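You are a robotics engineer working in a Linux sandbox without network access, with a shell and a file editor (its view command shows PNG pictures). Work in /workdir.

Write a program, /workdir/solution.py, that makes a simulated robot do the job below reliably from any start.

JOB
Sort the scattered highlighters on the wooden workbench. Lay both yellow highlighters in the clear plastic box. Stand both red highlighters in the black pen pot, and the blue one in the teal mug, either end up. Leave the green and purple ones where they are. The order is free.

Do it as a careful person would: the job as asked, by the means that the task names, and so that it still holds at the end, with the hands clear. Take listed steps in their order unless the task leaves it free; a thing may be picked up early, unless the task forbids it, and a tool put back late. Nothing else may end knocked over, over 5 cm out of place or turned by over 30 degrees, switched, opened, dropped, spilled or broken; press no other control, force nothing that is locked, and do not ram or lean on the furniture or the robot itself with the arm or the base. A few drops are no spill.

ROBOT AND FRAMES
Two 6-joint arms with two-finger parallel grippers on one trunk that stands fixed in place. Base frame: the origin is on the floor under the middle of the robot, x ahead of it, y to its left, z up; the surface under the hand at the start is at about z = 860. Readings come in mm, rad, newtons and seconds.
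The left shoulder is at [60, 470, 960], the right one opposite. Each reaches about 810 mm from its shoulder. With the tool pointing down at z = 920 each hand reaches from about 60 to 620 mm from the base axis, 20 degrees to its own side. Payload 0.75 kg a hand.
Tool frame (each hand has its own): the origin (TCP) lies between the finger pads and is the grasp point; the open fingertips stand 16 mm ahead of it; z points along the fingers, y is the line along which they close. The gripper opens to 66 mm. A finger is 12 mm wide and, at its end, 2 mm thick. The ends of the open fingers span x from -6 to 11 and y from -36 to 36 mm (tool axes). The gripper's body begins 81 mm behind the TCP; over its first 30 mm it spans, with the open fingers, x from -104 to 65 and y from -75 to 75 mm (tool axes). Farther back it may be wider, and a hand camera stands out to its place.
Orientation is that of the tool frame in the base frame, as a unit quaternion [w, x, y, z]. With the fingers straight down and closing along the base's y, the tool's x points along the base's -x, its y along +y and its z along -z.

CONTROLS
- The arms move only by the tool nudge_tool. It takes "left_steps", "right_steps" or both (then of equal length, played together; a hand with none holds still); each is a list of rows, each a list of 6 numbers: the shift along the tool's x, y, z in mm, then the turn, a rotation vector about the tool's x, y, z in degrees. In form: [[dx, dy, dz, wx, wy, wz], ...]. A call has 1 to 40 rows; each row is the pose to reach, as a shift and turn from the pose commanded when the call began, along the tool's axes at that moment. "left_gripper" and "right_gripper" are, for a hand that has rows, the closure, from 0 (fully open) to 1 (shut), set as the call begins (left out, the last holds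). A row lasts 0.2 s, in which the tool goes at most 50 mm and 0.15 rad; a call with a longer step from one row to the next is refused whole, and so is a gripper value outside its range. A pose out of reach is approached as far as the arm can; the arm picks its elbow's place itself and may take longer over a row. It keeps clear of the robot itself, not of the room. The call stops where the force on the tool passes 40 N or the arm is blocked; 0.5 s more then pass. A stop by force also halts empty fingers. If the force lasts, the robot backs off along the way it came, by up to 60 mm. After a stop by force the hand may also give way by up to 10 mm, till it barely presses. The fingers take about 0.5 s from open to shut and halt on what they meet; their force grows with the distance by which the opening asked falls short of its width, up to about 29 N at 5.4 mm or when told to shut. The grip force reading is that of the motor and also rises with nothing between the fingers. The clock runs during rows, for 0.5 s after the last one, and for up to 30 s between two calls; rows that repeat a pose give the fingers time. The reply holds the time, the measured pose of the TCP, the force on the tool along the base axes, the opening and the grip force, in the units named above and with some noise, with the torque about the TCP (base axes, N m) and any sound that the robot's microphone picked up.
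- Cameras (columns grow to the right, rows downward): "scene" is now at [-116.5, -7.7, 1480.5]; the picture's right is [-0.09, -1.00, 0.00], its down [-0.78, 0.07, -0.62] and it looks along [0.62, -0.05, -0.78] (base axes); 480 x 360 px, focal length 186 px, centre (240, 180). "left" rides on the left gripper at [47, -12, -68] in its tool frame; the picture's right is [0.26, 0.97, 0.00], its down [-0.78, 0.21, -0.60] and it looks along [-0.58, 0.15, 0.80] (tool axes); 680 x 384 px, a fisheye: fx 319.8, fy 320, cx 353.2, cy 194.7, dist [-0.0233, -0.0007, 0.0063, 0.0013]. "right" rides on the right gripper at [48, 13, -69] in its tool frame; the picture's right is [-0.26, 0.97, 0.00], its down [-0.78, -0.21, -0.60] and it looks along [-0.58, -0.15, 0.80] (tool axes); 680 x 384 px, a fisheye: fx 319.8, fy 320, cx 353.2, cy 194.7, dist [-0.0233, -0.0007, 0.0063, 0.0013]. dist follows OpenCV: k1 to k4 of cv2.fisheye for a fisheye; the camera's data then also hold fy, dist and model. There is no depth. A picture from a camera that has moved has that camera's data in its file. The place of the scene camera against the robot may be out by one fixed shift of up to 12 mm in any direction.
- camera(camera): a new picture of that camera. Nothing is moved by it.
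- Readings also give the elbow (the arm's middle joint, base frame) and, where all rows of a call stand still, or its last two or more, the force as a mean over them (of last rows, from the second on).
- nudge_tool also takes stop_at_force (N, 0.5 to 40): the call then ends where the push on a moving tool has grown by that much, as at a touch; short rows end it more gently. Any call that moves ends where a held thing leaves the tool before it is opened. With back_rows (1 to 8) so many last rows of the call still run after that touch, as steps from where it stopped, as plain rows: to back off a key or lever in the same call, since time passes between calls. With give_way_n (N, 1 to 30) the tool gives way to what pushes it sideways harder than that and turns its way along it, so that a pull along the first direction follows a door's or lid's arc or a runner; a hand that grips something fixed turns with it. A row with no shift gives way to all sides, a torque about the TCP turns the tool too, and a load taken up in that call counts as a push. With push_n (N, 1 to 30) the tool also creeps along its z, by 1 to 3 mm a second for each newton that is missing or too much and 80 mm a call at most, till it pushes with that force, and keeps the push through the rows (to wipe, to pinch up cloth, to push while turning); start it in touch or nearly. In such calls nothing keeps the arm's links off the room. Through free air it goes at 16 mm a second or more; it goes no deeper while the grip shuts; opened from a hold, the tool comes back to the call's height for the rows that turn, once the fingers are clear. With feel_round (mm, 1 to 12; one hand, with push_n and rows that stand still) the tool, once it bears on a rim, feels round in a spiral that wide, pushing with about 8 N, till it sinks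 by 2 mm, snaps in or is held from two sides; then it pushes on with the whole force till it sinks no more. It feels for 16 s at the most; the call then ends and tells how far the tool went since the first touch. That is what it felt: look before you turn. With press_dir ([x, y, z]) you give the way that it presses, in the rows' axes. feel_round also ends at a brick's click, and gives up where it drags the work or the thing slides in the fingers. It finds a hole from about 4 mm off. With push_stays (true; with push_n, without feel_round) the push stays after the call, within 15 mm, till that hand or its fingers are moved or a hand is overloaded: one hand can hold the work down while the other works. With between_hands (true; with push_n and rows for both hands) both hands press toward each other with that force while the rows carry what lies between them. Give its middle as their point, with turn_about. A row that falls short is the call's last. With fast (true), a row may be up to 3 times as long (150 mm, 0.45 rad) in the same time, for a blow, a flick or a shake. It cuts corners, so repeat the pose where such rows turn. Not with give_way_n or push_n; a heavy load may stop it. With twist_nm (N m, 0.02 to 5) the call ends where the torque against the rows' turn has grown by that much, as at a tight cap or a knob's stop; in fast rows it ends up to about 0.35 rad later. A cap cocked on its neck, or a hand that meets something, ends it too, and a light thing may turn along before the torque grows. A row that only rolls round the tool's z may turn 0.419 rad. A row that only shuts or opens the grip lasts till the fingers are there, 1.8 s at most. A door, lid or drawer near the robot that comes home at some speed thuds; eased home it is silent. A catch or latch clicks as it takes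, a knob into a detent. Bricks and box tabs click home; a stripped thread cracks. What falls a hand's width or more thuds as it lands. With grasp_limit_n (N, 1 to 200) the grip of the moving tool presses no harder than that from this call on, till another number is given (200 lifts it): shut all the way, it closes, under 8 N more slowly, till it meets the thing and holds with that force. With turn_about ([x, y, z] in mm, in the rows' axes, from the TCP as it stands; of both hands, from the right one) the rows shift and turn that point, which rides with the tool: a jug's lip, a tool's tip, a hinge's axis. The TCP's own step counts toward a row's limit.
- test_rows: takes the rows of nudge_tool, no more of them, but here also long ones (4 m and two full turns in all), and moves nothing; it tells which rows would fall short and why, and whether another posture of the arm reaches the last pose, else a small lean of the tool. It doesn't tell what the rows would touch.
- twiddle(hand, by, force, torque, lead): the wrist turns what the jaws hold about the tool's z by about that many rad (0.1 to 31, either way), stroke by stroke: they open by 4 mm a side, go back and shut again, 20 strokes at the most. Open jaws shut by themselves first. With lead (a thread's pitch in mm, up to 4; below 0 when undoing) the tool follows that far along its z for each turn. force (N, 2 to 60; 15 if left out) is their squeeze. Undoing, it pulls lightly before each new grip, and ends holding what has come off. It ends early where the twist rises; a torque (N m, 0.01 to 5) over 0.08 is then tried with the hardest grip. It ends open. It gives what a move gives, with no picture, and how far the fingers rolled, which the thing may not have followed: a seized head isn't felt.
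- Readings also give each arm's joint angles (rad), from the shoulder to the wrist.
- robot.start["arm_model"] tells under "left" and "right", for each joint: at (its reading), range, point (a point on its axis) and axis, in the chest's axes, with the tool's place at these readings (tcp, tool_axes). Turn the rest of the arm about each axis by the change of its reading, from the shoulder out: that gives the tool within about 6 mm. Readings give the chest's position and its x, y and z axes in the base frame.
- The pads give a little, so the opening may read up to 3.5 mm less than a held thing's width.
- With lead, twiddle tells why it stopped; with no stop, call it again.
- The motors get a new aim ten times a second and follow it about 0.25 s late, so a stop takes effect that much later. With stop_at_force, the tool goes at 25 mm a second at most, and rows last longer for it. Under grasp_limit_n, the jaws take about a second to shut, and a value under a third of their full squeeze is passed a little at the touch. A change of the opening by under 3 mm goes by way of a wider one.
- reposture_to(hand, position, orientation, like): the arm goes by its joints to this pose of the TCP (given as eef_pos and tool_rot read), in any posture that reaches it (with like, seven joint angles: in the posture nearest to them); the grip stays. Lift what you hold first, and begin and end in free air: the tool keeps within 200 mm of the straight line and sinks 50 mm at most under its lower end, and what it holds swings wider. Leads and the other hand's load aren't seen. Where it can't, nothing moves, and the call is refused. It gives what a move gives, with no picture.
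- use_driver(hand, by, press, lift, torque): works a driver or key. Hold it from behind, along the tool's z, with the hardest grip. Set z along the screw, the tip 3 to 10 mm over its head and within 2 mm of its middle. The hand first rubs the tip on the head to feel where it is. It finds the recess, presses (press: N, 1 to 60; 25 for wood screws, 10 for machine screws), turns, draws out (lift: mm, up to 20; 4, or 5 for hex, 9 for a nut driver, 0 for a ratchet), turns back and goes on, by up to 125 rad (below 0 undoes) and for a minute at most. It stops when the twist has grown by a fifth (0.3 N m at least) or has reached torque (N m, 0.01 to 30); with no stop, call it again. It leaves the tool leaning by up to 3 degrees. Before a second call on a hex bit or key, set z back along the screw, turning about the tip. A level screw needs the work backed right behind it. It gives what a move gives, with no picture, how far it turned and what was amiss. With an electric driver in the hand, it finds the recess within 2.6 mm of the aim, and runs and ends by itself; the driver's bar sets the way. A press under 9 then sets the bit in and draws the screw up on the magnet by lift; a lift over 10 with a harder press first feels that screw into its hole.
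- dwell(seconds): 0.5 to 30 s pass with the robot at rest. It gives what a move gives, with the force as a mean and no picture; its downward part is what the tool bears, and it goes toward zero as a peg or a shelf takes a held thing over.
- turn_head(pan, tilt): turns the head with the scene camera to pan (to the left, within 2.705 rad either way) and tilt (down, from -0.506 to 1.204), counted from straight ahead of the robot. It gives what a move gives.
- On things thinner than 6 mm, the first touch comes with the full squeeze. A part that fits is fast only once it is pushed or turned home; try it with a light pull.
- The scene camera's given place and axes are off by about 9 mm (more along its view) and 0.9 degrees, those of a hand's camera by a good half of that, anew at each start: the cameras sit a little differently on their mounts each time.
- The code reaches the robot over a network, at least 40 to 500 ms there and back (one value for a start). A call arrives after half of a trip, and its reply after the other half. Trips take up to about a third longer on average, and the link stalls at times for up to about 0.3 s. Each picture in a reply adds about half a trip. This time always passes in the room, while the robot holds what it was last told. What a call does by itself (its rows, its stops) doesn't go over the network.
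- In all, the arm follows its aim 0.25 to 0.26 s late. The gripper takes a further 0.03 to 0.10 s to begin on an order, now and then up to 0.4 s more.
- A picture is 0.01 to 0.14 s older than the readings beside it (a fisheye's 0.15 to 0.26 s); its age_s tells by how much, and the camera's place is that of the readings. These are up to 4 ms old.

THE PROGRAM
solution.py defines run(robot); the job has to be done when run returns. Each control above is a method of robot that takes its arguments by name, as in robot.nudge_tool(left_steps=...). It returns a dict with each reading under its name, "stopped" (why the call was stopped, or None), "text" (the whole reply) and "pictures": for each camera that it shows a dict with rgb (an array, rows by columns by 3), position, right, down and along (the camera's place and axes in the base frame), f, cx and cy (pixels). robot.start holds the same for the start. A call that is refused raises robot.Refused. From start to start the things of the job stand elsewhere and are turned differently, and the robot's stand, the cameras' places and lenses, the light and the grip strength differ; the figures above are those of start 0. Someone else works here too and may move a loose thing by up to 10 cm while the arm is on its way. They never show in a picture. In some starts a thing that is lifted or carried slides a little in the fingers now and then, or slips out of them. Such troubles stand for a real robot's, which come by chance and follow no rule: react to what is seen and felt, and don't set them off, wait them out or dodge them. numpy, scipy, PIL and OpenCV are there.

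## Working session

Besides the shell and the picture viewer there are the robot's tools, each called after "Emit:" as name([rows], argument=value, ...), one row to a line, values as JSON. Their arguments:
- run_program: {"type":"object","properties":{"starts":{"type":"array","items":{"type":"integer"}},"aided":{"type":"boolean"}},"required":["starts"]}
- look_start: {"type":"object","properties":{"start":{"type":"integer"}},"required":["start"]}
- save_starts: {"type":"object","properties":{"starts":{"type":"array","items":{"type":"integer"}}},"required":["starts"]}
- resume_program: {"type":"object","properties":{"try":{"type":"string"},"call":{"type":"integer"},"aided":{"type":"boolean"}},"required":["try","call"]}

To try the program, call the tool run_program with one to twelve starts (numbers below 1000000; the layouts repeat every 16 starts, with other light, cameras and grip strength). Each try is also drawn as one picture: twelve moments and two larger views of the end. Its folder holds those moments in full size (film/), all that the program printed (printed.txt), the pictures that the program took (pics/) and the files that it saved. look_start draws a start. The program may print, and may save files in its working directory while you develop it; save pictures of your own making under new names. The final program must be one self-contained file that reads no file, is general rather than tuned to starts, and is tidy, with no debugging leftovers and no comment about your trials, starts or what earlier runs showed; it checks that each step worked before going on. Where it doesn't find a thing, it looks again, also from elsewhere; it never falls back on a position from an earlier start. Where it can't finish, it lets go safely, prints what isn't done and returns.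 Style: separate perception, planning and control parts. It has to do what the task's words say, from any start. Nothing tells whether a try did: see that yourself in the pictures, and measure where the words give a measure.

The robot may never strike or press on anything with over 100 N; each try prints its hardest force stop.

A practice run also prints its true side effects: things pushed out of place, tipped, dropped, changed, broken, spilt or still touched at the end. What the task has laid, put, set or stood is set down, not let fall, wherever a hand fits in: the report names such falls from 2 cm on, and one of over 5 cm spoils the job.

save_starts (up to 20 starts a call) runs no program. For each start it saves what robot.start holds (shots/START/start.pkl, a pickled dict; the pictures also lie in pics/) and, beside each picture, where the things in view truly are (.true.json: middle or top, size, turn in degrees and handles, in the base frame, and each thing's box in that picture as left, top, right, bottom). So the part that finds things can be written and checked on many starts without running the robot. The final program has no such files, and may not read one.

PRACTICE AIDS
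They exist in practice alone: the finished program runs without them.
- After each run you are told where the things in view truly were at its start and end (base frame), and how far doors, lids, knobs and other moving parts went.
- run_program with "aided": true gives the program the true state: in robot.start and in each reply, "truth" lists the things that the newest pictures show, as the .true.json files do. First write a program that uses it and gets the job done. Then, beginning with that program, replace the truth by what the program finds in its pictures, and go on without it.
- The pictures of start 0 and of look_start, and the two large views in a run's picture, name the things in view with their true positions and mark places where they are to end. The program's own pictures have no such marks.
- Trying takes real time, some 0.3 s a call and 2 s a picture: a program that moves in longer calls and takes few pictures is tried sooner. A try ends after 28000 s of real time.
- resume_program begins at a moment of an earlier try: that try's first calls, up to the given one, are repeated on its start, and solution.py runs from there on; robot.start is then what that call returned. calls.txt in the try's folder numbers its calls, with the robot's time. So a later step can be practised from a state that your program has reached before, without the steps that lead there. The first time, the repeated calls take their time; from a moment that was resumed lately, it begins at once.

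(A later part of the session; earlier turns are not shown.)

```bash
cd /workdir/dev; cat p_plan.py
```

```text
from p_bench import *
# ----------------------------------------------------------------------------
# Planning: clearances
# ----------------------------------------------------------------------------
PICK_OPENING, HELD_OPENING, BOX_OPENING, CUP_OPENING = 38.0, 15.0, 21.0, 30.0
FAR_AWAY = 45.0  # clearances are not told apart beyond this
SCENE_CAMERA = np.array([-100.0, 0.0, 1510.0])
PEN_SPINE = np.linspace(-1, 1, 14) * (PEN_LENGTH / 2 - PEN_RADIUS)


def block(*spans):
    return np.array(list(itertools.product(*(np.linspace(*span) for span in spans))))


HAND_BLOCKS = np.array([  # opposite corners in the tool frame: rail, both cameras, motor and wrist
    [[-29, -75, -110], [29, 75, -76]], [[42, -22, -85], [65, 22, -62]], [[-106, -22, -135], [-45, 22, -83]],
    [[-28, -28, -165], [28, 28, -140]], [[-38, -38, -240], [38, 38, -190]]])
HAND_BODY = np.concatenate([block(*zip(low, high, (high - low) // 30 + 2)) for low, high in HAND_BLOCKS])


def finger_points(opening):
    points = []
    for z in np.linspace(16, -72, 10):
        wide, thick = np.interp(z, [-54, 16], [29, 7]), np.interp(z, [-44, 16], [23, 2])
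        outline = [(-wide, 0), (-wide, thick), (0, thick), (wide, thick), (wide, 0)]
        points += [(x, side * (opening / 2 + y), z) for x, y in outline for side in (-1, 1)]
    return np.array(points)


def hand_points(opening):
    return np.concatenate([finger_points(opening), HAND_BODY])


def carried(points, R, p):
    """Points of the tool frame in the room, for a stack of tool poses."""
    return points @ inverted(R) + p[..., None, :]


def clearance(points, things):
    """For each candidate (first axis), the least distance of its points to the things."""
    points = points.reshape(len(points), -1, 3)
    low = points[..., 2] < BENCH_Z + PEN_LENGTH + FAR_AWAY
    near = points[low]
    least = np.full(len(near), FAR_AWAY)
    for thing in things:
        centre, size = (thing.middle, 75) if isinstance(thing, Pen) else (thing.foot + 50 * UP, 120)
        close = ((near - centre) ** 2).sum(1) < (size + FAR_AWAY) ** 2
        least[close] = np.minimum(least[close], thing.distance(near[close]))
    distance = np.full(low.shape, FAR_AWAY)
    distance[low] = least
    return distance.min(1)


def body_clearance(points, R, p):
    """For each candidate, the least distance of points in the room to the front of the hand's body."""
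    points = ((points - p[..., None, :]) @ R)[..., None, :]
    beyond = np.maximum(HAND_BLOCKS[:3, 0] - points, points - HAND_BLOCKS[:3, 1])
    distance = np.linalg.norm(np.maximum(beyond, 0), axis=-1) + np.minimum(beyond.max(-1), 0)
    return distance.reshape(len(p), -1).min(1)


def screening(container, R, p):
    """Cost of standing with the hand's body in the scene camera's line to a container."""
    sight = unit(SCENE_CAMERA - container.foot - 50 * UP)
    apart = np.cross(carried(HAND_BODY, R, p) - container.foot - 50 * UP, sight)
    return (np.maximum(50 - np.linalg.norm(apart, axis=-1), 0) ** 2).sum(-1) / 70 ** 2


def lowest(points):
    return points[..., 2].reshape(len(points), -1).min(1)


# ----------------------------------------------------------------------------
# Planning: grasps and placements
# ----------------------------------------------------------------------------
INFEASIBLE = 100.0


def wanting(value, need, like, weight=4):
    """Cost of a margin: none from `like` on, `weight` at `need`, and infeasible below."""
    return weight * (np.maximum(like - value, 0) / (like - need)) ** 2 + INFEASIBLE * (value < need)


def sign_of(value):
    return np.where(value < 0, -1.0, 1.0)


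def tool_for(hold, pen, approach):
    """The tool pose that brings the held highlighter to `pen`, the fingers coming along `approach`."""
    def frame(axis, toward):
        normal = unit(toward - (toward * axis).sum(-1, keepdims=True) * axis)
        return np.stack([axis, normal, np.cross(axis, normal)], -1)

    R = frame(pen.axis, approach) @ inverted(frame(hold.axis, UP))
    return R, pen.middle - turned(R, hold.middle)


def from_above(axis, roll):
    """Downward, then rolled about a level axis."""
    return np.sin(roll)[..., None] * np.cross(UP, axis) - np.cos(roll)[..., None] * UP


class Pick:
    """Ways to grip a lying highlighter. Poses: hover, near, grasp, lifted.

    The hold is the highlighter in the tool frame, its axis toward the end that the fingers lean to.
    """

    # which end, which way round the tool, its lean, grip behind the middle, roll about the axis
    BOUNDS = np.array([[-1, 1], [-1, 1], [0, 0.72], [-15, 56], [-0.3, 0.3]])

    def __init__(self, pen, obstacles):
        self.pen = pen
        self.obstacles = [thing for thing in obstacles if thing is not pen]

    def hold(self, x):
        _, flip, lean, behind, _ = x.T
        axis = flat(sign_of(flip) * np.cos(lean), np.sin(lean))
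        deep = 16 - PEN_RADIUS * (1 - np.sin(lean)) / np.cos(lean)  # with a fingertip on the bench
        return Pen(self.pen.colour, flat(0 * deep, deep) + behind[:, None] * axis, axis)

    def poses(self, x):
        hold = self.hold(x)
        axis = sign_of(x[:, :1]) * self.pen.axis
        R, p = tool_for(hold, Pen(None, self.pen.middle, axis), from_above(axis, x[:, 4]))
        back = np.where(x[:, 1:2] < 0, -R[..., 2], UP)  # keeps it in the hand camera's view
        p = np.stack([p + 75 * back, p + 26 * back, p, p + 45 * UP], 1)
        return np.repeat(R[:, None], 4, 1), p

    def cost(self, x, R, p):
        _, _, lean, behind, roll = x.T
        hand = carried(hand_points(PICK_OPENING), R[:, :3], p[:, :3])
        body = carried(HAND_BODY, R[:, 2], p[:, 2])
        return (wanting(clearance(hand, self.obstacles), 1, 14) + wanting(lowest(body) - BENCH_Z, 9, 24)
                + (lean / 0.55) ** 4 + (roll / 0.1) ** 2 + (np.maximum(behind - 46, 0) / 7) ** 2)


class Placement:
    """Ways to put down a held highlighter, as poses that lead down to the release."""

    OPENING = BOX_OPENING

    def __init__(self, obstacles):
        self.pens = [thing for thing in obstacles if isinstance(thing, Pen)]
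        self.walls = [thing for thing in obstacles if not isinstance(thing, Pen)]

    def way_out(self, R, p):
        """The poses that lead away after the release, given those that led there."""
        return R[-2::-1], p[-2::-1]


class Lay(Placement):
    """Ways to lay a held highlighter in the box. Poses: from above the rim down to the floor."""

    # which way round, along, across, turn, roll, height over the floor; at the top, more turn and roll
    BOUNDS = np.array([[-1, 1], [-4, 4], [-37, 37], [-0.5, 0.5], [-0.7, 0.7], [1, 42],
                       [-0.3, 0.3], [-0.4, 0.4]])
    SHARES = np.array([1, 0.7, 0.35, 0])

    def __init__(self, box, obstacles, leave_room):
        super().__init__(obstacles)
        self.box, self.leave_room = box, leave_room

    def pen(self, x):
        way, along, across, turn, _, height, more_turn, _ = x.T[..., None]
        box, floor = self.box, self.box.FLOOR + PEN_RADIUS + height
        inward = 1 - 0.5 * self.SHARES
        middle = np.stack([along * inward, across * inward,
                           floor + (box.TOP + 24 - floor) * self.SHARES - BENCH_Z], -1)
        axis = sign_of(way)[..., None] * heading(box.place[2] + turn + more_turn * self.SHARES)
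        return Pen(None, box.foot + turned(about(2, box.place[2]), middle), axis)

    def poses(self, x, hold):
        pen = self.pen(x)
        return tool_for(hold[:, None], pen, from_above(pen.axis, x[:, 4:5] + x[:, 7:8] * self.SHARES))

    def cost(self, x, R, p):
        spine = self.pen(x).points(PEN_SPINE)
        hand = carried(hand_points(self.OPENING), R, p)
        at_rim = spine[:, 1] * [1, 1, 0] + (self.box.TOP - 3) * UP
        cost = (wanting(clearance(at_rim, [self.box]) - PEN_RADIUS, 3, 12)
                + wanting(clearance(spine[:, 2:], [self.box]) - PEN_RADIUS, -4, 0, 2)
                + wanting(clearance(spine[:, 3], self.pens) - PEN_RADIUS, -5, 3)
                + wanting(clearance(hand, self.walls), 0, 10)
                + wanting(body_clearance(self.box.rim(), R[:, 2:], p[:, 2:]), 0, 9)
                + wanting(clearance(hand[:, 3], self.pens), -6, 3)
                + wanting(lowest(hand[:, 3]) - self.box.FLOOR, -2, 3, 2)
                + screening(self.box, R[:, 0], p[:, 0]) + 8 * np.log1p((x[:, 5] / 7) ** 2) + (x[:, 5] / 14) ** 2)
        if self.leave_room:  # the next one is to fit in between
            cost += wanting(clearance(spine[:, 3], self.pens), 0, 34, 14)
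        return cost


class Stand(Placement):
    """Ways to stand a held highlighter in a cup. Poses: from above the rim down to the floor."""

    # the fingers' azimuth; the foot ahead of and beside the centre; lean ahead and aside; height
    BOUNDS = np.array([[-np.pi, np.pi], [-24, 24], [-24, 24], [-0.25, 0.25], [-0.15, 0.15], [3, 40]])
    SHARES = np.array([1, 0.65, 0.3, 0])
    OPENING = CUP_OPENING

    def __init__(self, cup, obstacles, leave_room):
        super().__init__(obstacles)
        self.cup, self.leave_room = cup, leave_room

    def pen(self, x):
        forward = heading(x[:, :1])
        sideways = np.cross(UP, forward)
        _, ahead, beside, lean_ahead, lean_aside, height = x.T[..., None, None]
        axis = -unit(UP + lean_ahead * forward + lean_aside * sideways)
        floor = self.cup.FLOOR + height
        rise = floor + (self.cup.TOP + 20 - floor) * self.SHARES[:, None] - BENCH_Z
        foot = self.cup.foot + ahead * forward + beside * sideways + rise * UP
        return Pen(None, foot - axis * PEN_LENGTH / 2, axis + 0 * foot)

    def poses(self, x, hold):
        return tool_for(hold[:, None], self.pen(x), heading(x[:, :1]))

    def way_out(self, R, p):
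        return R[-1:], p[-1:] + 70 * unit(UP - R[-1, :, 2])

    def cost(self, x, R, p):
        _, ahead, beside, lean_ahead, lean_aside, height = x.T
        spine = self.pen(x).points(PEN_SPINE)
        hand = carried(hand_points(self.OPENING), R, p)
        cost = (wanting(clearance(spine[:, 1:], [self.cup]) - PEN_RADIUS, 3, 18)
                + wanting(clearance(spine, self.pens) - PEN_RADIUS, -4, 10)
                + wanting(clearance(hand, self.walls), 5, 20)
                + wanting(clearance(hand, self.pens), -3, 8)
                + wanting(lowest(hand) - BENCH_Z, 20, 70)
                + screening(self.cup, R[:, 0], p[:, 0]) + (height / 8) ** 2 + (lean_aside / 0.1) ** 2 + (lean_ahead / 0.2) ** 2)
        if self.leave_room:  # it is to come to rest against the far wall
            cost += ((ahead - 11) / 3) ** 2 + (beside / 4) ** 2 + ((lean_ahead - 0.12) / 0.025) ** 2
        return cost


class Rest(Placement):
    """Ways to lay a held highlighter on the bench, where it can be gripped anew."""

    # x, y, azimuth, roll, slope
    BOUNDS = np.array([[270, 480], [-300, 300], [-np.pi, np.pi], [-0.35, 0.35], [-1.1, 1.1]])
    RISES = np.array([60, 25, 4])

    def __init__(self, near, obstacles):
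        super().__init__(obstacles)
        self.near = near

    def pen(self, x):
        slope = x[:, 4, None, None] ** 3
        height = PEN_Z + self.RISES[:, None] + np.abs(np.sin(slope)) * PEN_LENGTH / 2
        middle = (x[:, :3] * [1, 1, 0])[:, None] + height * UP
        return Pen(None, middle, heading(x[:, 2:3]) + np.tan(slope) * UP + 0 * middle)

    def poses(self, x, hold):
        return tool_for(hold[:, None], self.pen(x), from_above(heading(x[:, 2:3]), x[:, 3:4]))

    def cost(self, x, R, p):
        hand, obstacles = carried(hand_points(self.OPENING), R, p), self.pens + self.walls
        return (wanting(clearance(self.pen(x).points(PEN_SPINE), obstacles), 10, FAR_AWAY)
                + wanting(clearance(hand, obstacles), 3, 20) + wanting(lowest(hand) - BENCH_Z, -5, 3)
                + ((x[:, :2] - self.near) ** 2).sum(1) / 70 ** 2 + 2 * np.cos(x[:, 2]) ** 2
                + (x[:, 3] / 0.15) ** 2 + 25 * np.abs(x[:, 4]) ** 3)


def stage_costs(model, stages):
    """Summed cost of stages (kind, parameters, poses); clearances are reckoned only within reach."""
    cost = 0
    for _, _, poses in stages:
        q = model.joints(*poses)
        swing = np.abs(np.diff(q, axis=1)).max((1, 2))
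        cost = cost + wanting(model.reserve(q).min(1), 0, 0.3, 6) + wanting(-swing, -0.7, -0.35)
    worthwhile = np.argsort(cost)[:700]
    worthwhile = worthwhile[cost[worthwhile] < INFEASIBLE]
    total = cost + 20 * INFEASIBLE
    if len(worthwhile):
        total[worthwhile] = cost[worthwhile] + sum(
            kind.cost(x[worthwhile], R[worthwhile], p[worthwhile]) for kind, x, (R, p) in stages)
    return total


def plan_transfer(model, pick, place):
    """The grip that suits both picking up and putting down: (cost, parameters of the pick)."""
    cut = len(pick.BOUNDS)

    def cost(x):
        grip, rest = x[:, :cut], x[:, cut:]
        return stage_costs(model, [(pick, grip, pick.poses(grip)),
                                   (place, rest, place.poses(rest, pick.hold(grip)))])

    x, least = best_of(cost, np.concatenate([pick.BOUNDS, place.BOUNDS]), 30000, 24)
    return least, x[:, :cut]


def plan_place(model, place, hold):
    """How to put down what is held so: (cost, parameters)."""
    def cost(x):
        return stage_costs(model, [(place, x, place.poses(x, hold[None]))])

    x, least = best_of(cost, place.BOUNDS, 12000, 16)
    return least, x


# ----------------------------------------------------------------------------
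# Planning: viewpoints and routes
# ----------------------------------------------------------------------------
HAND_CAMERA = np.array([47.0, 0.0, -69.0])


def plan_view(model, target):
    """Joints from which the hand camera looks steeply down on a point, past the fingertips."""
    def pose(x):
        azimuth, lean, roll, distance = x.T
        sight = about(2, azimuth) @ about(1, np.pi - lean)
        R = sight @ about(2, roll) @ about(1, 0.36)
        return R, target - distance[:, None] * sight[..., 2] - R @ HAND_CAMERA

    def cost(x):
        R, p = pose(x)
        return (wanting(model.reserve(model.joints(R, p)), 0, 0.3)
                + wanting(lowest(carried(hand_points(66), R, p)) - BENCH_Z, 175, 195)
                + (x[:, 1] / 0.25) ** 2 + ((x[:, 3] - 270) / 70) ** 2)

    x, least = best_of(cost, np.array([[-np.pi, np.pi], [0, 1.1], [-np.pi, np.pi], [220, 520]]), 2500)
    return least, model.joints(*pose(x))[0]


def plan_route(model, start, goal, obstacles, opening, hold=None):
    """Joint waypoints to the goal; on the way the shoulder lifts the arm as far as is needed."""
    points = hand_points(opening)
    if hold is not None:
        points = np.concatenate([points, hold.points(1.1 * PEN_SPINE)])
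    lifts = block((0, 0.48, 7), (0, 0.48, 7))
    first, last = (q - lift[:, None] * np.eye(6)[1] for q, lift in zip((start, goal), lifts.T))
    ends = np.concatenate([np.linspace(start, first, 4, axis=1)[:, 1:],
                           np.linspace(goal, last, 4, axis=1)[:, 1:]], 1)
    ends = carried(points, *model.pose(ends))
    between = carried(points, *model.pose(np.linspace(first, last, 24, axis=1)))
    cost = (wanting(clearance(between, obstacles), 8, 40) + wanting(clearance(ends, obstacles), 0, 12)
            + wanting(lowest(between) - BENCH_Z, 10, 50) + 7 * lifts.sum(1))
    best = cost.argmin()
    return [first[best], last[best], goal]
```

```bash
cd /workdir/runs; for s in 0 1; do echo == $s; grep -E "FAULT|plan|place|held|down|TROUBLE|MOVED|SLIPPED|SEARCH|grip|contents" 017_start$s/notes.txt | cut -c1-210; done
```

```text
== 0
contents plastic box [('purple', [595.0, -24.0, 874.0], [-0.98, 0.18, 0.0])]
FAULT pen along yellow
plan yellow [427.47, 38.83, 1.64] right 25.39 [[0.34, 0.17, 0.34, 36.15, -0.01]]
TROUBLE the yellow highlighter is no longer where it was [66.0, 37.9]
plan yellow [432.56, -12.0, 1.63] left 23.16 [[-0.96, 0.65, 0.6, 13.52, -0.02]]
  grip [1.43, -0.56, -2.35] 12.6 [11.86, 1.61, 17.69] [-0.82, -0.0, -0.57] [[11.15, 0.0, 19.96]]
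FAULT slide yellow
place Lay 28.7 [[0.88, -2.37, 9.1, -0.07, -0.3, 16.62, -0.29, -0.32]]
  held 12.6 0.66 [21.05, 0.0, 12.44] [-0.0, 0.0, 0.0] 24.49
TROUBLE the yellow highlighter has slid in the fingers [12.6, 66.2]
place Lay 27.66 [[0.37, 3.18, 4.38, -0.17, -0.16, 17.65, -0.27, -0.25]]
  held 12.6 0.67 [-0.64, 0.0, -0.97] [0.0, 0.0, -0.0] 1.24
  held 12.6 0.49 [-3.32, 0.0, -3.15] [-0.0, 0.0, 0.0] 4.66
  down [-0.11, 0.42, 0.54]
contents plastic box [('purple', [592.0, -22.0, 874.0], [-0.98, 0.21, 0.0]), ('yellow', [592.0, 10.0, 874.0], [-0.98, 0.2, 0.0])]
plan yellow [358.45, -21.11, 1.67] left 13.69 [[-0.95, 0.82, 0.46, 26.22, -0.01]]
  grip [1.31, -1.37, -1.43] 15.1 [22.81, 1.26, 21.3] [-0.9, 0.0, -0.44] [[23.51, 0.0, 23.24]]
place Lay 17.21 [[0.93, 0.02, -5.03, -0.15, -0.34, 11.44, -0.16, -0.21]]
  held 15.1 0.58 [3.39, 0.0, -1.37] [-0.01, 0.0, 0.03] 5.63
  held 15.1 0.46 [-0.72, 0.0, 0.29] [0.0, 0.0, -0.01] 1.3
  down [-0.61, 0.49, 0.46]
    MOVED plastic box [593.0, 8.0, 3.02]
contents plastic box [('purple', [592.0, -10.0, 874.0], [-0.96, 0.28, 0.0]), ('yellow', [594.0, 21.0, 874.0], [-0.96, 0.27, 0.0])]
contents plastic box [('purple', [587.0, -21.0, 874.0], [-0.98, 0.22, 0.0]), ('yellow', [596.0, 26.0, 874.0], [-0.95, 0.32, 0.0]), ('yellow', [593.0, -7.0, 874.0], [-0.99, 0.17, 0.0])]
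plan red [481.32, 169.36, 1.63] left 3.37 [[0.41, 0.78, 0.06, 46.52, -0.04]]
  grip [3.61, 1.67, -0.31] 11.1 [45.06, -4.09, 11.04] [1.0, -0.01, 0.05] [[46.45, 0.0, 11.94]]
FAULT drop low red
SLIPPED 0.0
contents plastic box [('purple', [590.0, -22.0, 874.0], [-0.97, 0.23, 0.0]), ('yellow', [596.0, 26.0, 874.0], [-0.95, 0.31, 0.0]), ('yellow', [594.0, -7.0, 874.0], [-0.98, 0.18, 0.0])]
contents pen pot []
contents mug []
plan red [482.27, 166.71, 1.58] left 3.13 [[-0.58, 0.8, 0.32, 46.72, -0.08]]
TROUBLE something is under the fingers [38.2, 66.2]
plan red [401.41, 179.79, -1.64] left 1.79 [[-0.02, 0.48, 0.21, 46.32, -0.0]]
  grip [1.37, 0.18, -1.78] 11.4 [45.44, -1.55, 18.13] [-0.98, 0.0, -0.21] [[45.27, 0.0, 20.15]]
place Stand 1.78 [[0.77, 9.82, -0.01, 0.11, 0.0, 3.37]]
  held 11.4 0.28 [1.52, 0.0, 0.66] [-0.0, 0.0, 0.02] 2.23
  held 11.4 0.31 [1.68, 0.0, -0.5] [-0.0, 0.0, 0.0] 1.77
  down [-0.63, -0.95, 1.54]
contents pen pot [('red', [596.0, 265.0, 936.0], [0.06, 0.13, 0.99])]
plan blue [478.16, -172.9, 1.41] right 0.38 [[-1.0, 0.99, 0.02, 47.65, 0.02]]
  grip [2.75, 0.03, 3.03] 15.0 [48.15, 2.91, 12.48] [-1.0, -0.0, -0.01] [[47.64, 0.0, 9.88]]
FAULT drop mid blue
SLIPPED 0.0
contents plastic box [('purple', [590.0, -22.0, 874.0], [-0.98, 0.22, 0.0]), ('yellow', [593.0, -7.0, 874.0], [-0.99, 0.17, 0.0]), ('yellow', [595.0, 25.0, 874.0], [-0.95, 0.3, 0.0])]
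contents pen pot [('red', [595.0, 265.0, 936.0], [0.07, 0.12, 0.99])]
contents mug []
plan blue [475.95, -191.75, 1.42] right 0.15 [[-0.59, 0.82, 0.1, 46.37, 0.0]]
  grip [1.48, 0.37, 2.41] 15.2 [46.58, 1.59, 16.15] [-1.0, -0.0, -0.09] [[46.15, 0.0, 14.17]]
place Stand 0.14 [[1.09, -9.82, -1.5, 0.0, 0.0, 3.0]]
  held 15.2 0.6 [1.4, 0.0, -2.2] [-0.0, 0.0, 0.02] 3.96
  held 15.2 0.6 [4.13, 0.0, -1.33] [0.0, 0.0, -0.01] 4.61
  down [-0.93, 1.0, -0.3]
contents mug [('blue', [561.0, -312.0, 939.0], [-0.08, 0.04, 1.0])]
plan red [481.61, 166.54, 1.58] left 2.6 [[0.35, 0.36, 0.0, 46.18, -0.02]]
  grip [3.63, 4.14, -0.61] 11.8 [42.2, -3.63, 7.88] [1.0, 0.0, -0.01] [[46.18, 0.0, 9.0]]
place Stand 3.22 [[0.86, -18.61, -0.0, 0.04, 0.0, 8.17]]
  held 11.8 0.37 [4.8, 0.0, -0.71] [-0.0, 0.0, -0.01] 5.02
place Stand 3.24 [[0.85, -18.63, -0.31, 0.04, -0.0, 8.26]]
  held 11.7 0.35 [5.25, 0.0, 0.13] [0.0, 0.0, 0.01] 5.28
  held 11.7 0.32 [5.27, 0.0, -2.44] [0.0, 0.0, 0.0] 5.88
  down [-0.32, 1.07, 0.36]
contents pen pot [('red', [588.0, 260.0, 936.0], [-0.07, -0.08, 0.99]), ('red', [604.0, 272.0, 936.0], [0.02, -0.03, 1.0])]
== 1
contents plastic box [('purple', [537.0, -18.0, 874.0], [-0.98, 0.18, 0.0])]
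plan yellow [373.14, -5.84, 1.64] left 6.73 [[-0.59, 0.18, 0.48, 8.75, -0.0]]
  grip [2.02, 1.37, -1.76] 12.2 [9.53, 2.25, 14.84] [-0.88, -0.01, -0.47] [[7.77, 0.0, 15.75]]
FAULT drop low yellow
SLIPPED 0.0
contents plastic box [('purple', [537.0, -17.0, 874.0], [-0.98, 0.18, 0.0])]
contents pen pot []
contents mug []
plan yellow [385.77, -7.96, 1.61] left 7.03 [[-0.75, 0.51, 0.46, 13.82, 0.0]]
  grip [4.8, -3.03, 2.17] 12.1 [8.26, 4.75, 18.41] [-0.89, -0.0, -0.46] [[12.38, 0.0, 17.81]]
FAULT moved yellow
place Lay 8.52 [[0.83, 0.1, 9.84, -0.18, -0.05, 1.0, -0.3, -0.4]]
  held 12.0 0.61 [-0.94, 0.0, 0.5] [-0.01, 0.0, 0.01] 2.16
    MOVED plastic box [536.0, -2.5, 0.0]
place Lay 5.42 [[0.66, -0.31, 13.02, -0.18, 0.06, 1.01, -0.23, -0.39]]
  held 12.0 0.72 [-1.49, 0.0, -1.2] [-0.0, 0.0, 0.0] 1.95
  held 12.0 0.52 [-2.75, 0.0, -1.7] [-0.01, 0.0, 0.01] 3.39
  down [0.12, -0.31, 1.11]
contents plastic box [('purple', [532.0, -23.0, 874.0], [-0.96, 0.28, 0.0]), ('yellow', [534.0, 12.0, 874.0], [-0.98, 0.2, 0.0])]
plan yellow [300.76, -16.18, 1.68] left 5.27 [[-0.82, 1.0, 0.4, 13.64, 0.01]]
  grip [1.68, -0.06, -0.83] 12.1 [12.54, 1.64, 15.98] [-0.92, 0.0, -0.4] [[12.54, 0.0, 16.75]]
place Lay 5.34 [[0.85, 0.05, -2.09, -0.17, -0.11, 2.22, -0.19, -0.21]]
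  held 12.1 0.45 [-1.77, 0.0, 0.16] [-0.02, 0.0, 0.05] 5.05
  held 12.1 0.3 [1.44, 0.0, -1.03] [-0.01, 0.0, 0.02] 3.29
  down [0.9, 1.0, 19.55]
contents plastic box [('purple', [532.0, -24.0, 874.0], [-0.97, 0.23, 0.0]), ('yellow', [533.0, 12.0, 874.0], [-0.98, 0.22, 0.0]), ('yellow', [531.0, -6.0, 874.0], [-0.97, 0.22, 0.0])]
FAULT pen aside red
plan red [457.44, 184.83, 1.64] left 1.88 [[-0.19, -0.83, 0.31, 46.39, 0.0]]
TROUBLE the red highlighter is no longer where it was [37.8, 65.9]
plan red [422.36, 171.33, 1.63] left 1.84 [[-0.61, 0.33, 0.27, 46.44, -0.0]]
  grip [2.24, 0.77, -1.81] 14.8 [45.63, 2.81, 21.98] [-0.96, -0.01, -0.28] [[44.72, 0.0, 23.23]]
FAULT slide red
place Stand 4.15 [[-1.16, 9.1, 0.07, 0.11, -0.0, 7.6]]
  held 14.8 0.68 [12.49, 0.0, 4.53] [0.0, 0.0, -0.01] 13.34
TROUBLE the red highlighter has slid in the fingers [14.8, 65.9]
place Stand 1.84 [[-1.35, 9.75, 0.01, 0.11, -0.0, 3.38]]
  held 14.8 0.65 [-0.65, 0.0, -0.36] [-0.0, 0.0, 0.0] 0.76
  held 14.8 0.66 [0.47, 0.0, -0.46] [-0.0, 0.0, 0.0] 0.7
  down [0.47, 0.73, -0.83]
contents pen pot [('red', [571.0, 116.0, 933.0], [0.06, -0.28, 0.96])]
plan red [342.75, 184.62, -1.63] left 1.12 [[0.48, 0.37, 0.25, 46.88, 0.0]]
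  grip [1.89, 2.99, -1.95] 15.1 [48.85, 1.33, 21.18] [0.97, -0.01, 0.25] [[45.45, 0.0, 22.08]]
place Stand 1.04 [[-1.32, -17.14, 0.78, 0.0, -0.0, 3.0]]
  held 15.1 0.7 [-0.81, 0.0, -0.8] [0.0, 0.0, -0.01] 1.72
  held 15.1 0.67 [1.33, 0.0, 0.3] [0.0, 0.0, -0.01] 1.63
  down [-0.86, -0.6, 0.57]
contents pen pot [('red', [574.0, 111.0, 935.0], [0.04, -0.19, 0.98]), ('red', [555.0, 152.0, 935.0], [0.15, 0.02, 0.99])]
SEARCH
FAULT blind
contents plastic box [('purple', [532.0, -24.0, 874.0], [-0.97, 0.22, 0.0]), ('yellow', [532.0, -6.0, 874.0], [-0.98, 0.21, 0.0]), ('yellow', [532.0, 12.0, 874.0], [-0.98, 0.21, 0.0])]
contents pen pot [('red', [572.0, 116.0, 933.0], [0.08, -0.28, 0.96]), ('red', [554.0, 152.0, 936.0], [0.13, 0.02, 0.99])]
contents mug []
plan blue [419.19, -165.49, 1.41] right 1.04 [[-0.61, 0.3, 0.23, 47.69, 0.06]]
  grip [1.11, 0.33, 0.37] 15.0 [46.76, 1.79, 21.93] [-0.97, -0.01, -0.23] [[46.42, 0.0, 21.42]]
place Stand 0.14 [[1.08, 2.07, -2.67, 0.0, 0.0, 3.0]]
  held 14.9 0.6 [3.57, 0.0, -1.15] [-0.0, 0.0, 0.0] 3.86
  held 15.0 0.63 [0.98, 0.0, -1.39] [0.0, 0.0, -0.01] 2.32
  down [-0.06, -0.69, 0.49]
contents mug [('blue', [497.0, -233.0, 939.0], [-0.05, 0.05, 1.0])]
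```

View /workdir/runs/017_start0/film.png

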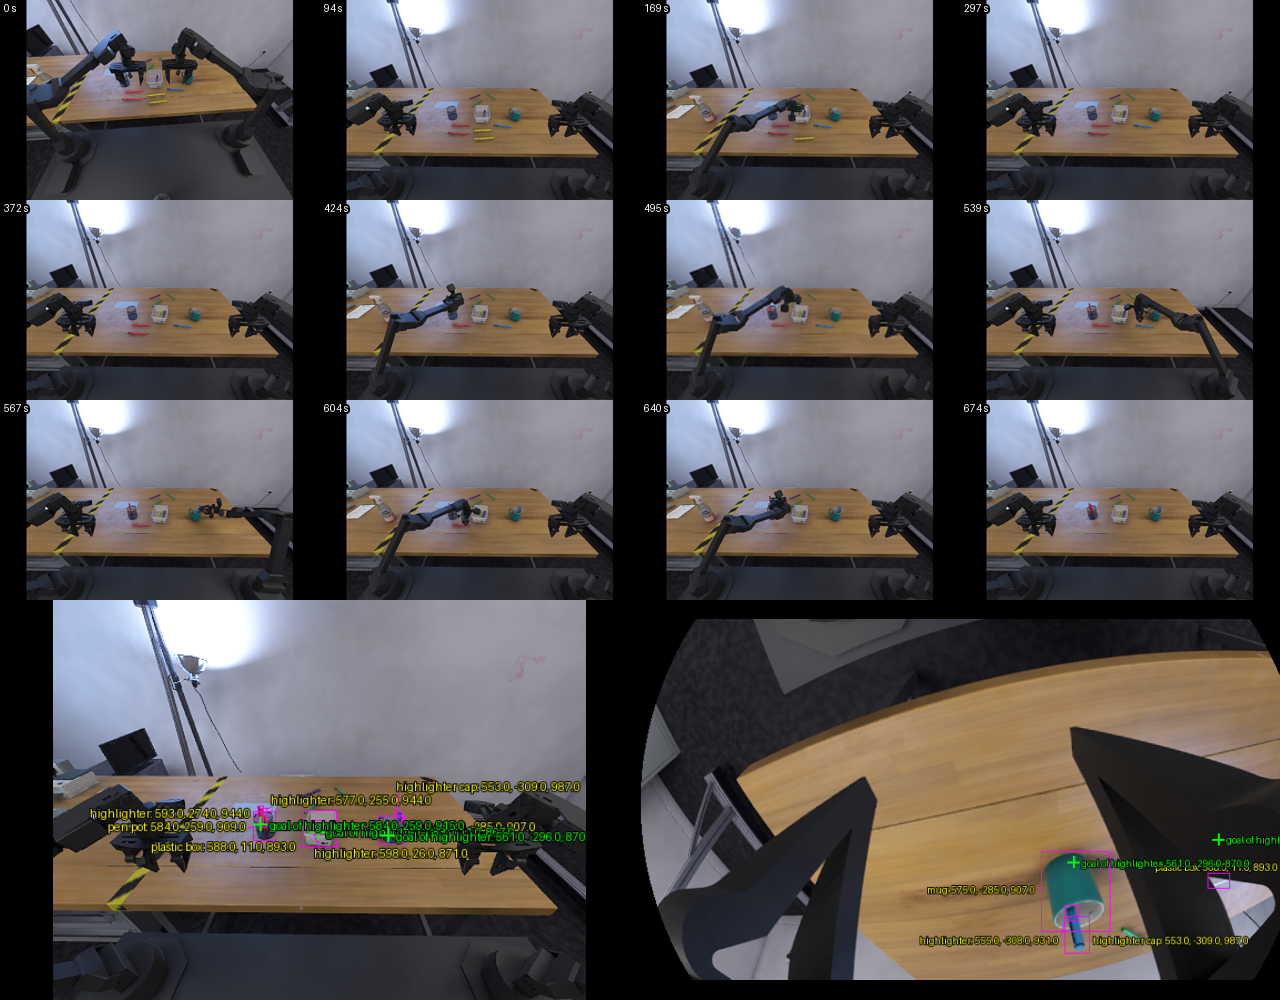

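```bash
cd /workdir/runs; for s in 2 7; do echo == $s; grep -E "FAULT|plan|place|held|down|TROUBLE|MOVED|SLIPPED|SEARCH|grip|contents" 017_start$s/notes.txt | cut -c1-190; done; grep -B14 -A4 "something is under" 017_start0/notes.txt | cut -c1-150;  grep -B14 -A4 "19.55" 017_start1/notes.txt | cut -c1-150; cat ../dev/replay.py
```

```text
== 2
contents plastic box [('purple', [559.0, -109.0, 874.0], [-0.99, 0.11, 0.0])]
plan yellow [375.78, -62.75, 1.63] right 3.43 [[0.07, 0.07, 0.09, 28.4, 0.0]]
  grip [0.87, -1.72, 0.69] 11.7 [29.96, -0.94, 12.92] [1.0, -0.0, 0.09] [[28.3, 0.0, 11.99]]
FAULT drop mid yellow
SLIPPED 0.1
contents plastic box [('purple', [559.0, -108.0, 874.0], [-0.99, 0.11, 0.0])]
contents pen pot []
contents mug []
plan yellow [418.64, -67.19, 0.9] right 3.22 [[0.08, -0.3, 0.13, 38.39, 0.01]]
  grip [0.39, -0.86, 1.74] 14.9 [-38.25, 1.02, 16.55] [-0.99, 0.0, 0.13] [[-38.08, 0.0, 14.65]]
place Lay 2.26 [[0.91, -0.0, 33.37, 0.05, 0.2, 1.29, 0.3, 0.37]]
  held 14.9 0.58 [-0.82, 0.0, -3.38] [0.0, 0.0, 0.01] 4.35
  held 14.9 0.5 [-1.3, 0.0, -2.11] [0.0, 0.0, 0.01] 3.03
  down [-0.81, 0.18, 0.05]
contents plastic box [('purple', [557.0, -98.0, 874.0], [-1.0, 0.09, 0.0]), ('yellow', [553.0, -61.0, 874.0], [0.99, 0.14, 0.0])]
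plan yellow [302.96, -72.29, 1.66] right 2.3 [[0.54, -0.34, 0.19, 33.44, -0.01]]
  grip [2.08, -0.55, 2.06] 11.6 [-33.2, 2.09, 18.52] [-0.98, -0.0, 0.19] [[-32.87, 0.0, 16.37]]
place Lay 1.34 [[0.92, 0.0, -26.96, -0.07, -0.09, 1.0, 0.3, 0.34]]
  held 11.7 0.68 [-0.91, 0.0, -3.12] [0.0, 0.0, 0.01] 3.77
  held 11.7 0.57 [0.92, 0.0, -3.56] [0.0, 0.0, 0.02] 5.33
  down [0.5, 1.07, -0.14]
contents plastic box [('purple', [557.0, -95.0, 874.0], [-1.0, 0.07, 0.0]), ('yellow', [554.0, -62.0, 874.0], [0.99, 0.15, 0.0]), ('yellow', [561.0, -122.0, 874.0], [-1.0, 0.01, 0.0])]
plan red [427.88, 117.66, -1.52] left 2.56 [[0.28, 0.51, 0.35, 46.72, -0.02]]
  grip [-0.36, -0.71, -2.54] 14.8 [43.91, -0.55, 24.8] [0.94, -0.0, 0.35] [[43.91, 0.0, 27.04]]
FAULT moved red
place Stand 1.78 [[-0.05, 9.84, -0.0, 0.11, -0.0, 3.36]]
FAULT drop top red
TROUBLE the fingers are empty [0.0, 65.8]
SLIPPED 0.0
    MOVED pen pot [526.0, 156.0, 0.0]
contents plastic box [('purple', [557.0, -96.0, 874.0], [-1.0, 0.08, 0.0]), ('yellow', [560.0, -121.0, 874.0], [-1.0, 0.02, 0.0]), ('yellow', [553.0, -62.0, 874.0], [0.99, 0.15, 0.0])]
contents pen pot []
contents mug []
plan red [483.09, 297.26, 1.85] left 1.78 [[-0.36, 0.73, 0.21, 46.42, 0.0]]
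  grip [2.11, 0.21, -2.65] 14.7 [45.41, 2.38, 17.83] [-0.98, -0.0, -0.22] [[45.39, 0.0, 20.09]]
place Stand 1.8 [[-1.42, 9.81, 0.01, 0.11, -0.0, 3.37]]
  held 14.7 0.73 [4.84, 0.0, 1.77] [-0.0, 0.0, 0.0] 5.19
  held 14.7 0.74 [5.32, 0.0, 2.87] [-0.0, 0.0, 0.01] 6.25
  down [0.66, 0.09, 0.15]
contents pen pot [('red', [528.0, 135.0, 934.0], [0.05, -0.24, 0.97])]
plan red [348.05, 128.5, -1.65] left 0.6 [[-0.98, 0.16, 0.25, 46.8, -0.0]]
  grip [0.86, 0.42, -1.86] 11.3 [45.28, -1.35, 20.33] [-0.97, 0.01, -0.25] [[45.35, 0.0, 22.16]]
place Stand 0.58 [[-1.09, -12.06, 9.69, 0.02, 0.01, 3.0]]
  held 11.3 0.71 [3.95, 0.0, 1.17] [-0.01, 0.0, 0.03] 4.78
  held 11.3 0.69 [0.59, 0.0, 2.59] [-0.0, 0.0, 0.0] 2.8
  down [-0.09, 0.64, -0.23]
contents pen pot [('red', [528.0, 131.0, 935.0], [0.04, -0.17, 0.98]), ('red', [528.0, 166.0, 936.0], [-0.05, 0.1, 0.99])]
FAULT pen along blue
plan blue [429.47, -175.48, -1.73] right 0.15 [[-0.17, 0.56, 0.15, 46.0, 0.0]]
TROUBLE the blue highlighter is no longer where it was [66.1, 37.9]
plan blue [423.86, -214.08, 1.39] right 0.15 [[0.82, 0.68, 0.15, 46.08, 0.0]]
  grip [0.4, -0.09, 1.79] 11.4 [45.48, -0.44, 18.17] [0.99, 0.0, 0.14] [[45.59, 0.0, 16.68]]
FAULT swing blue
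place Stand 1.86 [[0.9, -9.71, -5.2, 0.16, -0.03, 6.17]]
  held 11.4 -0.08 [3.96, 0.0, 9.24] [0.0, 0.0, 0.2] 23.87
TROUBLE the blue highlighter has slid in the fingers [66.1, 11.4]
place Stand 0.14 [[1.01, -7.5, 5.08, -0.0, -0.0, 3.0]]
  held 11.4 0.03 [-3.19, 0.0, -0.33] [-0.0, 0.0, 0.03] 4.06
  held 11.4 0.21 [-1.47, 0.0, 0.16] [-0.0, 0.0, 0.03] 2.67
  down [-0.46, 0.57, -0.84]
contents mug [('blue', [707.0, -231.0, 939.0], [-0.02, -0.01, 1.0])]
== 7
contents plastic box [('purple', [542.0, -10.0, 874.0], [0.22, 0.97, 0.0])]
plan yellow [377.16, -10.76, 1.63] right 5.33 [[0.49, 0.21, 0.41, 12.04, -0.03]]
  grip [1.28, -0.36, 1.23] 11.9 [10.94, -1.26, 17.47] [0.92, 0.0, 0.4] [[11.05, 0.0, 16.16]]
FAULT swing yellow
place Lay 14.04 [[0.44, -0.63, 14.6, 0.01, -0.19, 1.0, 0.3, -0.16]]
FAULT drop top yellow
TROUBLE the fingers are empty [65.9, 0.3]
SLIPPED 0.3
contents plastic box [('purple', [554.0, -14.0, 874.0], [0.23, 0.97, 0.0]), ('yellow', [490.0, -9.0, 874.0], [0.18, 0.98, 0.0])]
contents pen pot []
contents mug []
plan yellow [304.67, -20.36, 1.67] right 1.85 [[1.0, 0.27, 0.36, 15.41, -0.01]]
  grip [-2.01, -1.07, -0.09] 11.8 [15.1, 2.11, 16.97] [0.93, 0.01, 0.36] [[14.42, 0.0, 16.6]]
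place Lay 1.69 [[0.33, 0.01, 7.72, 0.01, -0.1, 1.45, 0.3, -0.21]]
  held 11.8 0.66 [-3.02, 0.0, -1.64] [-0.0, 0.0, 0.0] 3.45
  held 11.8 0.66 [-1.69, 0.0, -1.3] [-0.0, 0.0, 0.01] 2.39
  down [0.22, 0.05, -0.34]
contents plastic box [('purple', [552.0, -12.0, 874.0], [0.21, 0.98, 0.0]), ('yellow', [520.0, -8.0, 874.0], [0.01, 1.0, 0.0]), ('yellow', [486.0, -8.0, 874.0], [0.16, 0.99, 0.0])]
FAULT rest red
plan red [428.55, 168.85, 1.62] left 0.1 [[-0.15, -0.69, 0.18, 46.04, -0.0]]
  grip [1.74, 0.62, 0.11] 15.1 [-45.81, -2.32, 18.47] [0.98, 0.01, -0.18] [[-45.29, 0.0, 18.44]]
FAULT drop mid red
SLIPPED 0.1
contents plastic box [('purple', [551.0, -14.0, 874.0], [0.2, 0.98, 0.0]), ('yellow', [485.0, -10.0, 874.0], [0.17, 0.99, 0.0]), ('yellow', [519.0, -10.0, 874.0], [0.02, 1.0, 0.0])]
contents pen pot []
contents mug []
plan red [348.69, 179.61, -1.64] left 1.78 [[0.82, 0.22, 0.21, 46.35, 0.0]]
  grip [1.29, -0.22, -1.71] 14.8 [45.4, 1.29, 18.81] [0.98, -0.0, 0.22] [[45.31, 0.0, 20.12]]
place Stand 1.78 [[-1.38, 9.82, 0.03, 0.11, -0.0, 3.37]]
  held 14.8 0.72 [-1.43, 0.0, -1.35] [0.01, 0.0, -0.03] 3.61
  held 14.8 0.71 [-0.8, 0.0, 0.71] [0.0, 0.0, -0.0] 1.11
  down [-0.08, -0.69, 0.56]
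contents pen pot [('red', [533.0, 136.0, 935.0], [0.04, -0.17, 0.99])]
plan red [409.38, 108.82, 0.27] left 0.23 [[0.89, 0.29, 0.27, 46.74, -0.0]]
  grip [0.29, -0.52, -1.82] 11.2 [45.37, -0.98, 21.33] [0.96, -0.01, 0.27] [[45.04, 0.0, 23.14]]
place Stand 0.17 [[-1.3, -12.16, 0.91, 0.02, 0.0, 3.0]]
  held 11.1 0.66 [1.86, 0.0, -0.41] [0.01, 0.0, -0.02] 2.92
  held 11.1 0.64 [2.55, 0.0, -0.39] [0.01, 0.0, -0.03] 4.11
  down [0.15, 0.14, 1.13]
contents pen pot [('red', [527.0, 172.0, 936.0], [-0.06, 0.02, 1.0]), ('red', [530.0, 136.0, 935.0], [0.05, -0.17, 0.98])]
plan blue [423.39, -172.93, -1.73] right 0.99 [[0.18, 0.47, 0.0, 44.43, 0.01]]
  grip [1.48, -1.13, 2.68] 14.8 [43.62, 1.9, 11.31] [1.0, 0.0, -0.01] [[44.43, 0.0, 9.0]]
FAULT moved blue
place Stand 0.76 [[1.48, -11.91, -0.0, 0.0, 0.0, 4.56]]
    MOVED mug [555.5, -242.5, 0.0]
  held 14.8 0.55 [4.14, 0.0, -2.7] [0.0, 0.0, 0.01] 5.26
TROUBLE a container has been moved [66.1, 14.8]
place Stand 0.76 [[1.16, -11.93, -0.0, 0.0, 0.0, 4.59]]
  held 14.8 0.32 [4.27, 0.0, -1.72] [-0.0, 0.0, 0.02] 5.37
  held 14.8 0.54 [4.5, 0.0, -1.91] [0.0, 0.0, 0.0] 5.04
  down [-0.45, -0.56, 1.97]
contents mug [('blue', [541.0, -250.0, 938.0], [0.16, -0.04, 0.99])]
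plan red [482.27, 166.71, 1.58] left 3.13 [[-0.58, 0.8, 0.32, 46.72, -0.08]]
  pic 173 scene
    plastic box True 0.67 0.67 1.0 0.72
    pen pot True 0.34 0.34 142.0 0.69
    mug True 0.5 0.5 4.12 0.49
  pic 174 left
  pen 0.71 [-0.66, -0.17, 0.0] 0.99
  pic 176 scene
    plastic box True 0.67 0.67 1.0 0.72
    pen pot True 0.32 0.32 1.0 0.69
    mug True 0.48 0.48 4.0 0.49
  pic 177 left
  pen 0.61 [0.0, 0.0, 0.0] 0.0
    touch [6.63, -2.34, 18.27] 894.63 19.9
TROUBLE something is under the fingers [38.2, 66.2]
  pic 179 left
  pic 180 scene
  pic 183 scene
    plastic box False 0.67 0.67 1.0 0.72
  pic 141 scene
    plastic box True 0.4 0.4 2.31 0.79
    pen pot True 0.42 0.42 1.8 0.71
    mug True 0.58 0.58 5.1 0.57
  pic 142 left
  held 12.1 0.45 [-1.77, 0.0, 0.16] [-0.02, 0.0, 0.05] 5.05
  sight True
  pic 144 scene
    plastic box True 0.32 0.32 1.0 0.79
    pen pot True 0.3 0.3 4.72 0.71
    mug True 0.58 0.58 4.0 0.57
  pic 145 left
  held 12.1 0.3 [1.44, 0.0, -1.03] [-0.01, 0.0, 0.02] 3.29
    touch [0.55, -0.11, 4.47] 902.33 3.9
  down [0.9, 1.0, 19.55]
  pic 148 left
  pic 149 scene
  pic 155 right
  pic 157 scene
"""Replay a run's own solution.py against its log; keeps light-weight records of every look."""
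import sys,pickle,numpy as np,cv2,importlib.util,os,copy,io,contextlib
class Done(BaseException): pass
class Fake:
    class Refused(Exception): pass
    def __init__(s,start,log): s.start=start; s._log=log; s.log=[]
    def __getattr__(s,n):
        def g(**k):
            i=len(s.log)
            if i>=len(s._log) or s._log[i][0]!=n: raise Done()
            s.log.append(s._log[i]); return s._log[i][2]
        return g
def replay(run):
    cache=f'/tmp/rep_{run}.pkl'
    start,log=pickle.load(open(f'/workdir/runs/{run}/log.pkl','rb'))
    if os.path.exists(f'/workdir/runs/{run}/looks.pkl'): return start,log,pickle.load(open(f'/workdir/runs/{run}/looks.pkl','rb'))
    if os.path.exists(cache): return start,log,pickle.load(open(cache,'rb'))
    os.chdir('/tmp')
    spec=importlib.util.spec_from_file_location('sol',f'/workdir/runs/{run}/solution.py'); m=importlib.util.module_from_spec(spec); spec.loader.exec_module(m)
    f=Fake(start,log); job=m.Job(f); looks={}
    look=job.look
    def look2(arm=None):
        v=look(arm)
        looks[len(f.log)-1]=dict(name=v.name,q={a.side:a.q.copy() for a in job.arms},pens=[(p.colour,p.middle.copy(),p.axis.copy()) for p in job.bench.pens],
            places=[None if c.place is None else c.place.copy() for c in job.bench.containers])
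        return v
    job.look=look2
    try: job.run()
    except Done: print('diverged at',len(f.log))
    out=dict(looks=looks,errors={k:v.copy() for k,v in job.calibration.errors.items()})
    pickle.dump(out,open(cache,'wb')); os.chdir('/workdir/dev')
    return start,log,out
class Run:
    def __init__(s,run):
        import p_bench as B
        s.start,s.log,o=replay(run); s.looks=o['looks']; s.extra=o
        s.models={k:B.ArmModel(s.start,k) for k in B.SIDES}; s.cal=B.Calibration(s.models)
        for k,v in o['errors'].items(): s.cal.errors[k][:]=v
    def view(s,i):
        l=s.looks[i]; return s.cal.view(l['name'],s.log[i][2]['pictures'][l['name']],l['q'].get(l['name']))
    def pens(s,i):
        import p_bench as B
        return [B.Pen(*p) for p in s.looks[i]['pens']]
    def raw(s,i): return np.asarray(s.log[i][2]['pictures'][s.looks[i]['name']]['rgb']).astype(np.uint8)
def draw_pen(im,view,pen,col=(255,255,255),tf=lambda p:p):
    pts=pen.points(np.linspace(-72.25,72.25,12)); side=np.cross(pen.axis,pen.middle-view.t); side/=np.linalg.norm(side)
    o=np.r_[pts+7*side,(pts-7*side)[::-1]]
    cv2.polylines(im,[(tf(view.pixels(o))*16).round().astype(np.int32)],True,col,1,cv2.LINE_AA,4)
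def tile(R,i,pens=None,label=''):
    v=R.view(i); im=R.raw(i).copy(); tf=lambda p:p
    if v.name=='scene':
        im=cv2.resize(im[140:268,127:354],(681,384),interpolation=cv2.INTER_CUBIC)[:,:680].copy(); tf=lambda p:(p-[127,140]+0.5)*3-0.5
    for p in (R.pens(i) if pens is None else pens): draw_pen(im,v,p,tf=tf)
    cv2.putText(im,f'{i} {v.name} {label}',(5,20),0,0.6,(255,255,0),2); return im
def sheet(tiles,cols=2,scale=1):
    tiles=list(tiles)
    while len(tiles)%cols: tiles.append(0*tiles[0])
    im=np.vstack([np.hstack(tiles[i:i+cols]) for i in range(0,len(tiles),cols)])[...,::-1]
    cv2.imwrite('/tmp/m.png',cv2.resize(im,None,fx=scale,fy=scale,interpolation=cv2.INTER_AREA))
if __name__=='__main__':
    R=Run(sys.argv[1]); t=[tile(R,int(a)) for a in sys.argv[2:]]; sheet(t,2 if len(t)<5 else 3,1 if len(t)<5 else 0.7)
```

```bash
cd /workdir/dev; python replay.py 017_start0 176 177 179 180
```

```text
(no output)
```

View /tmp/m.png

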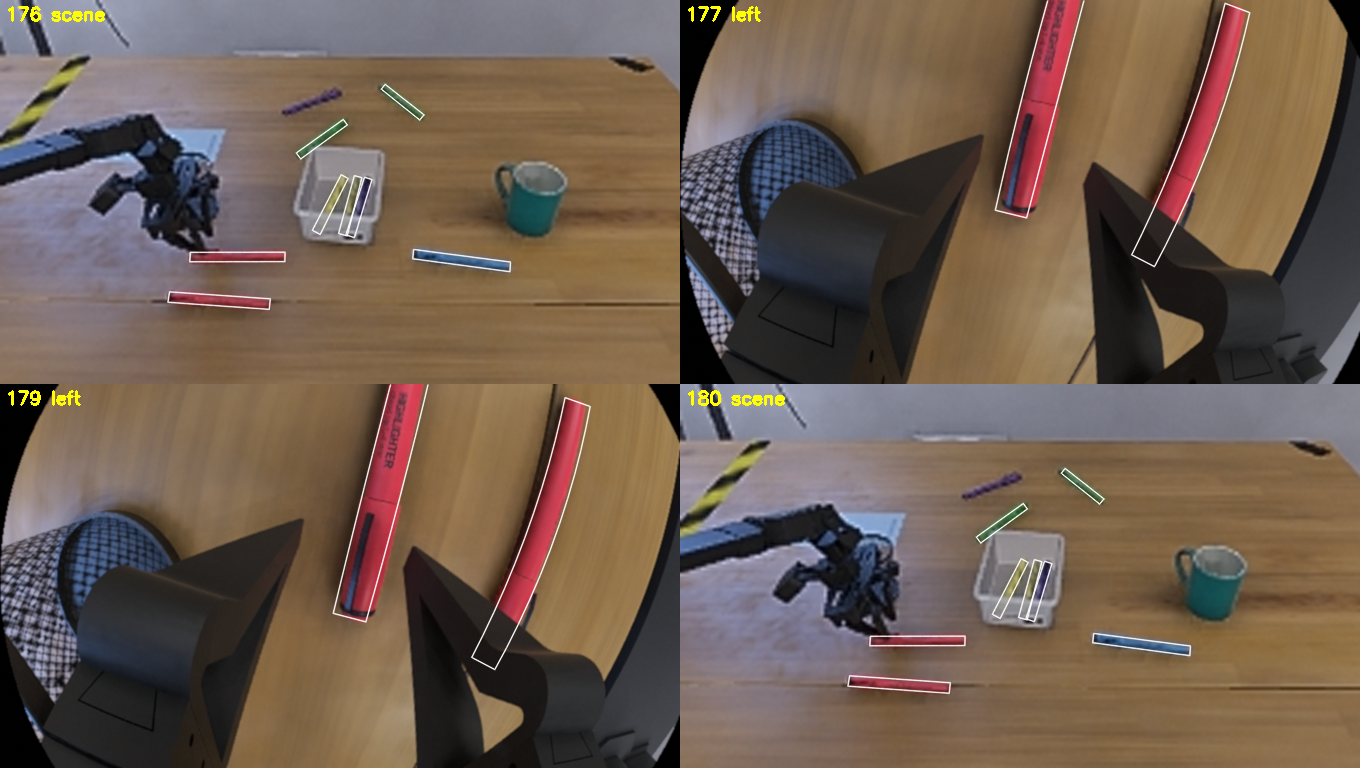

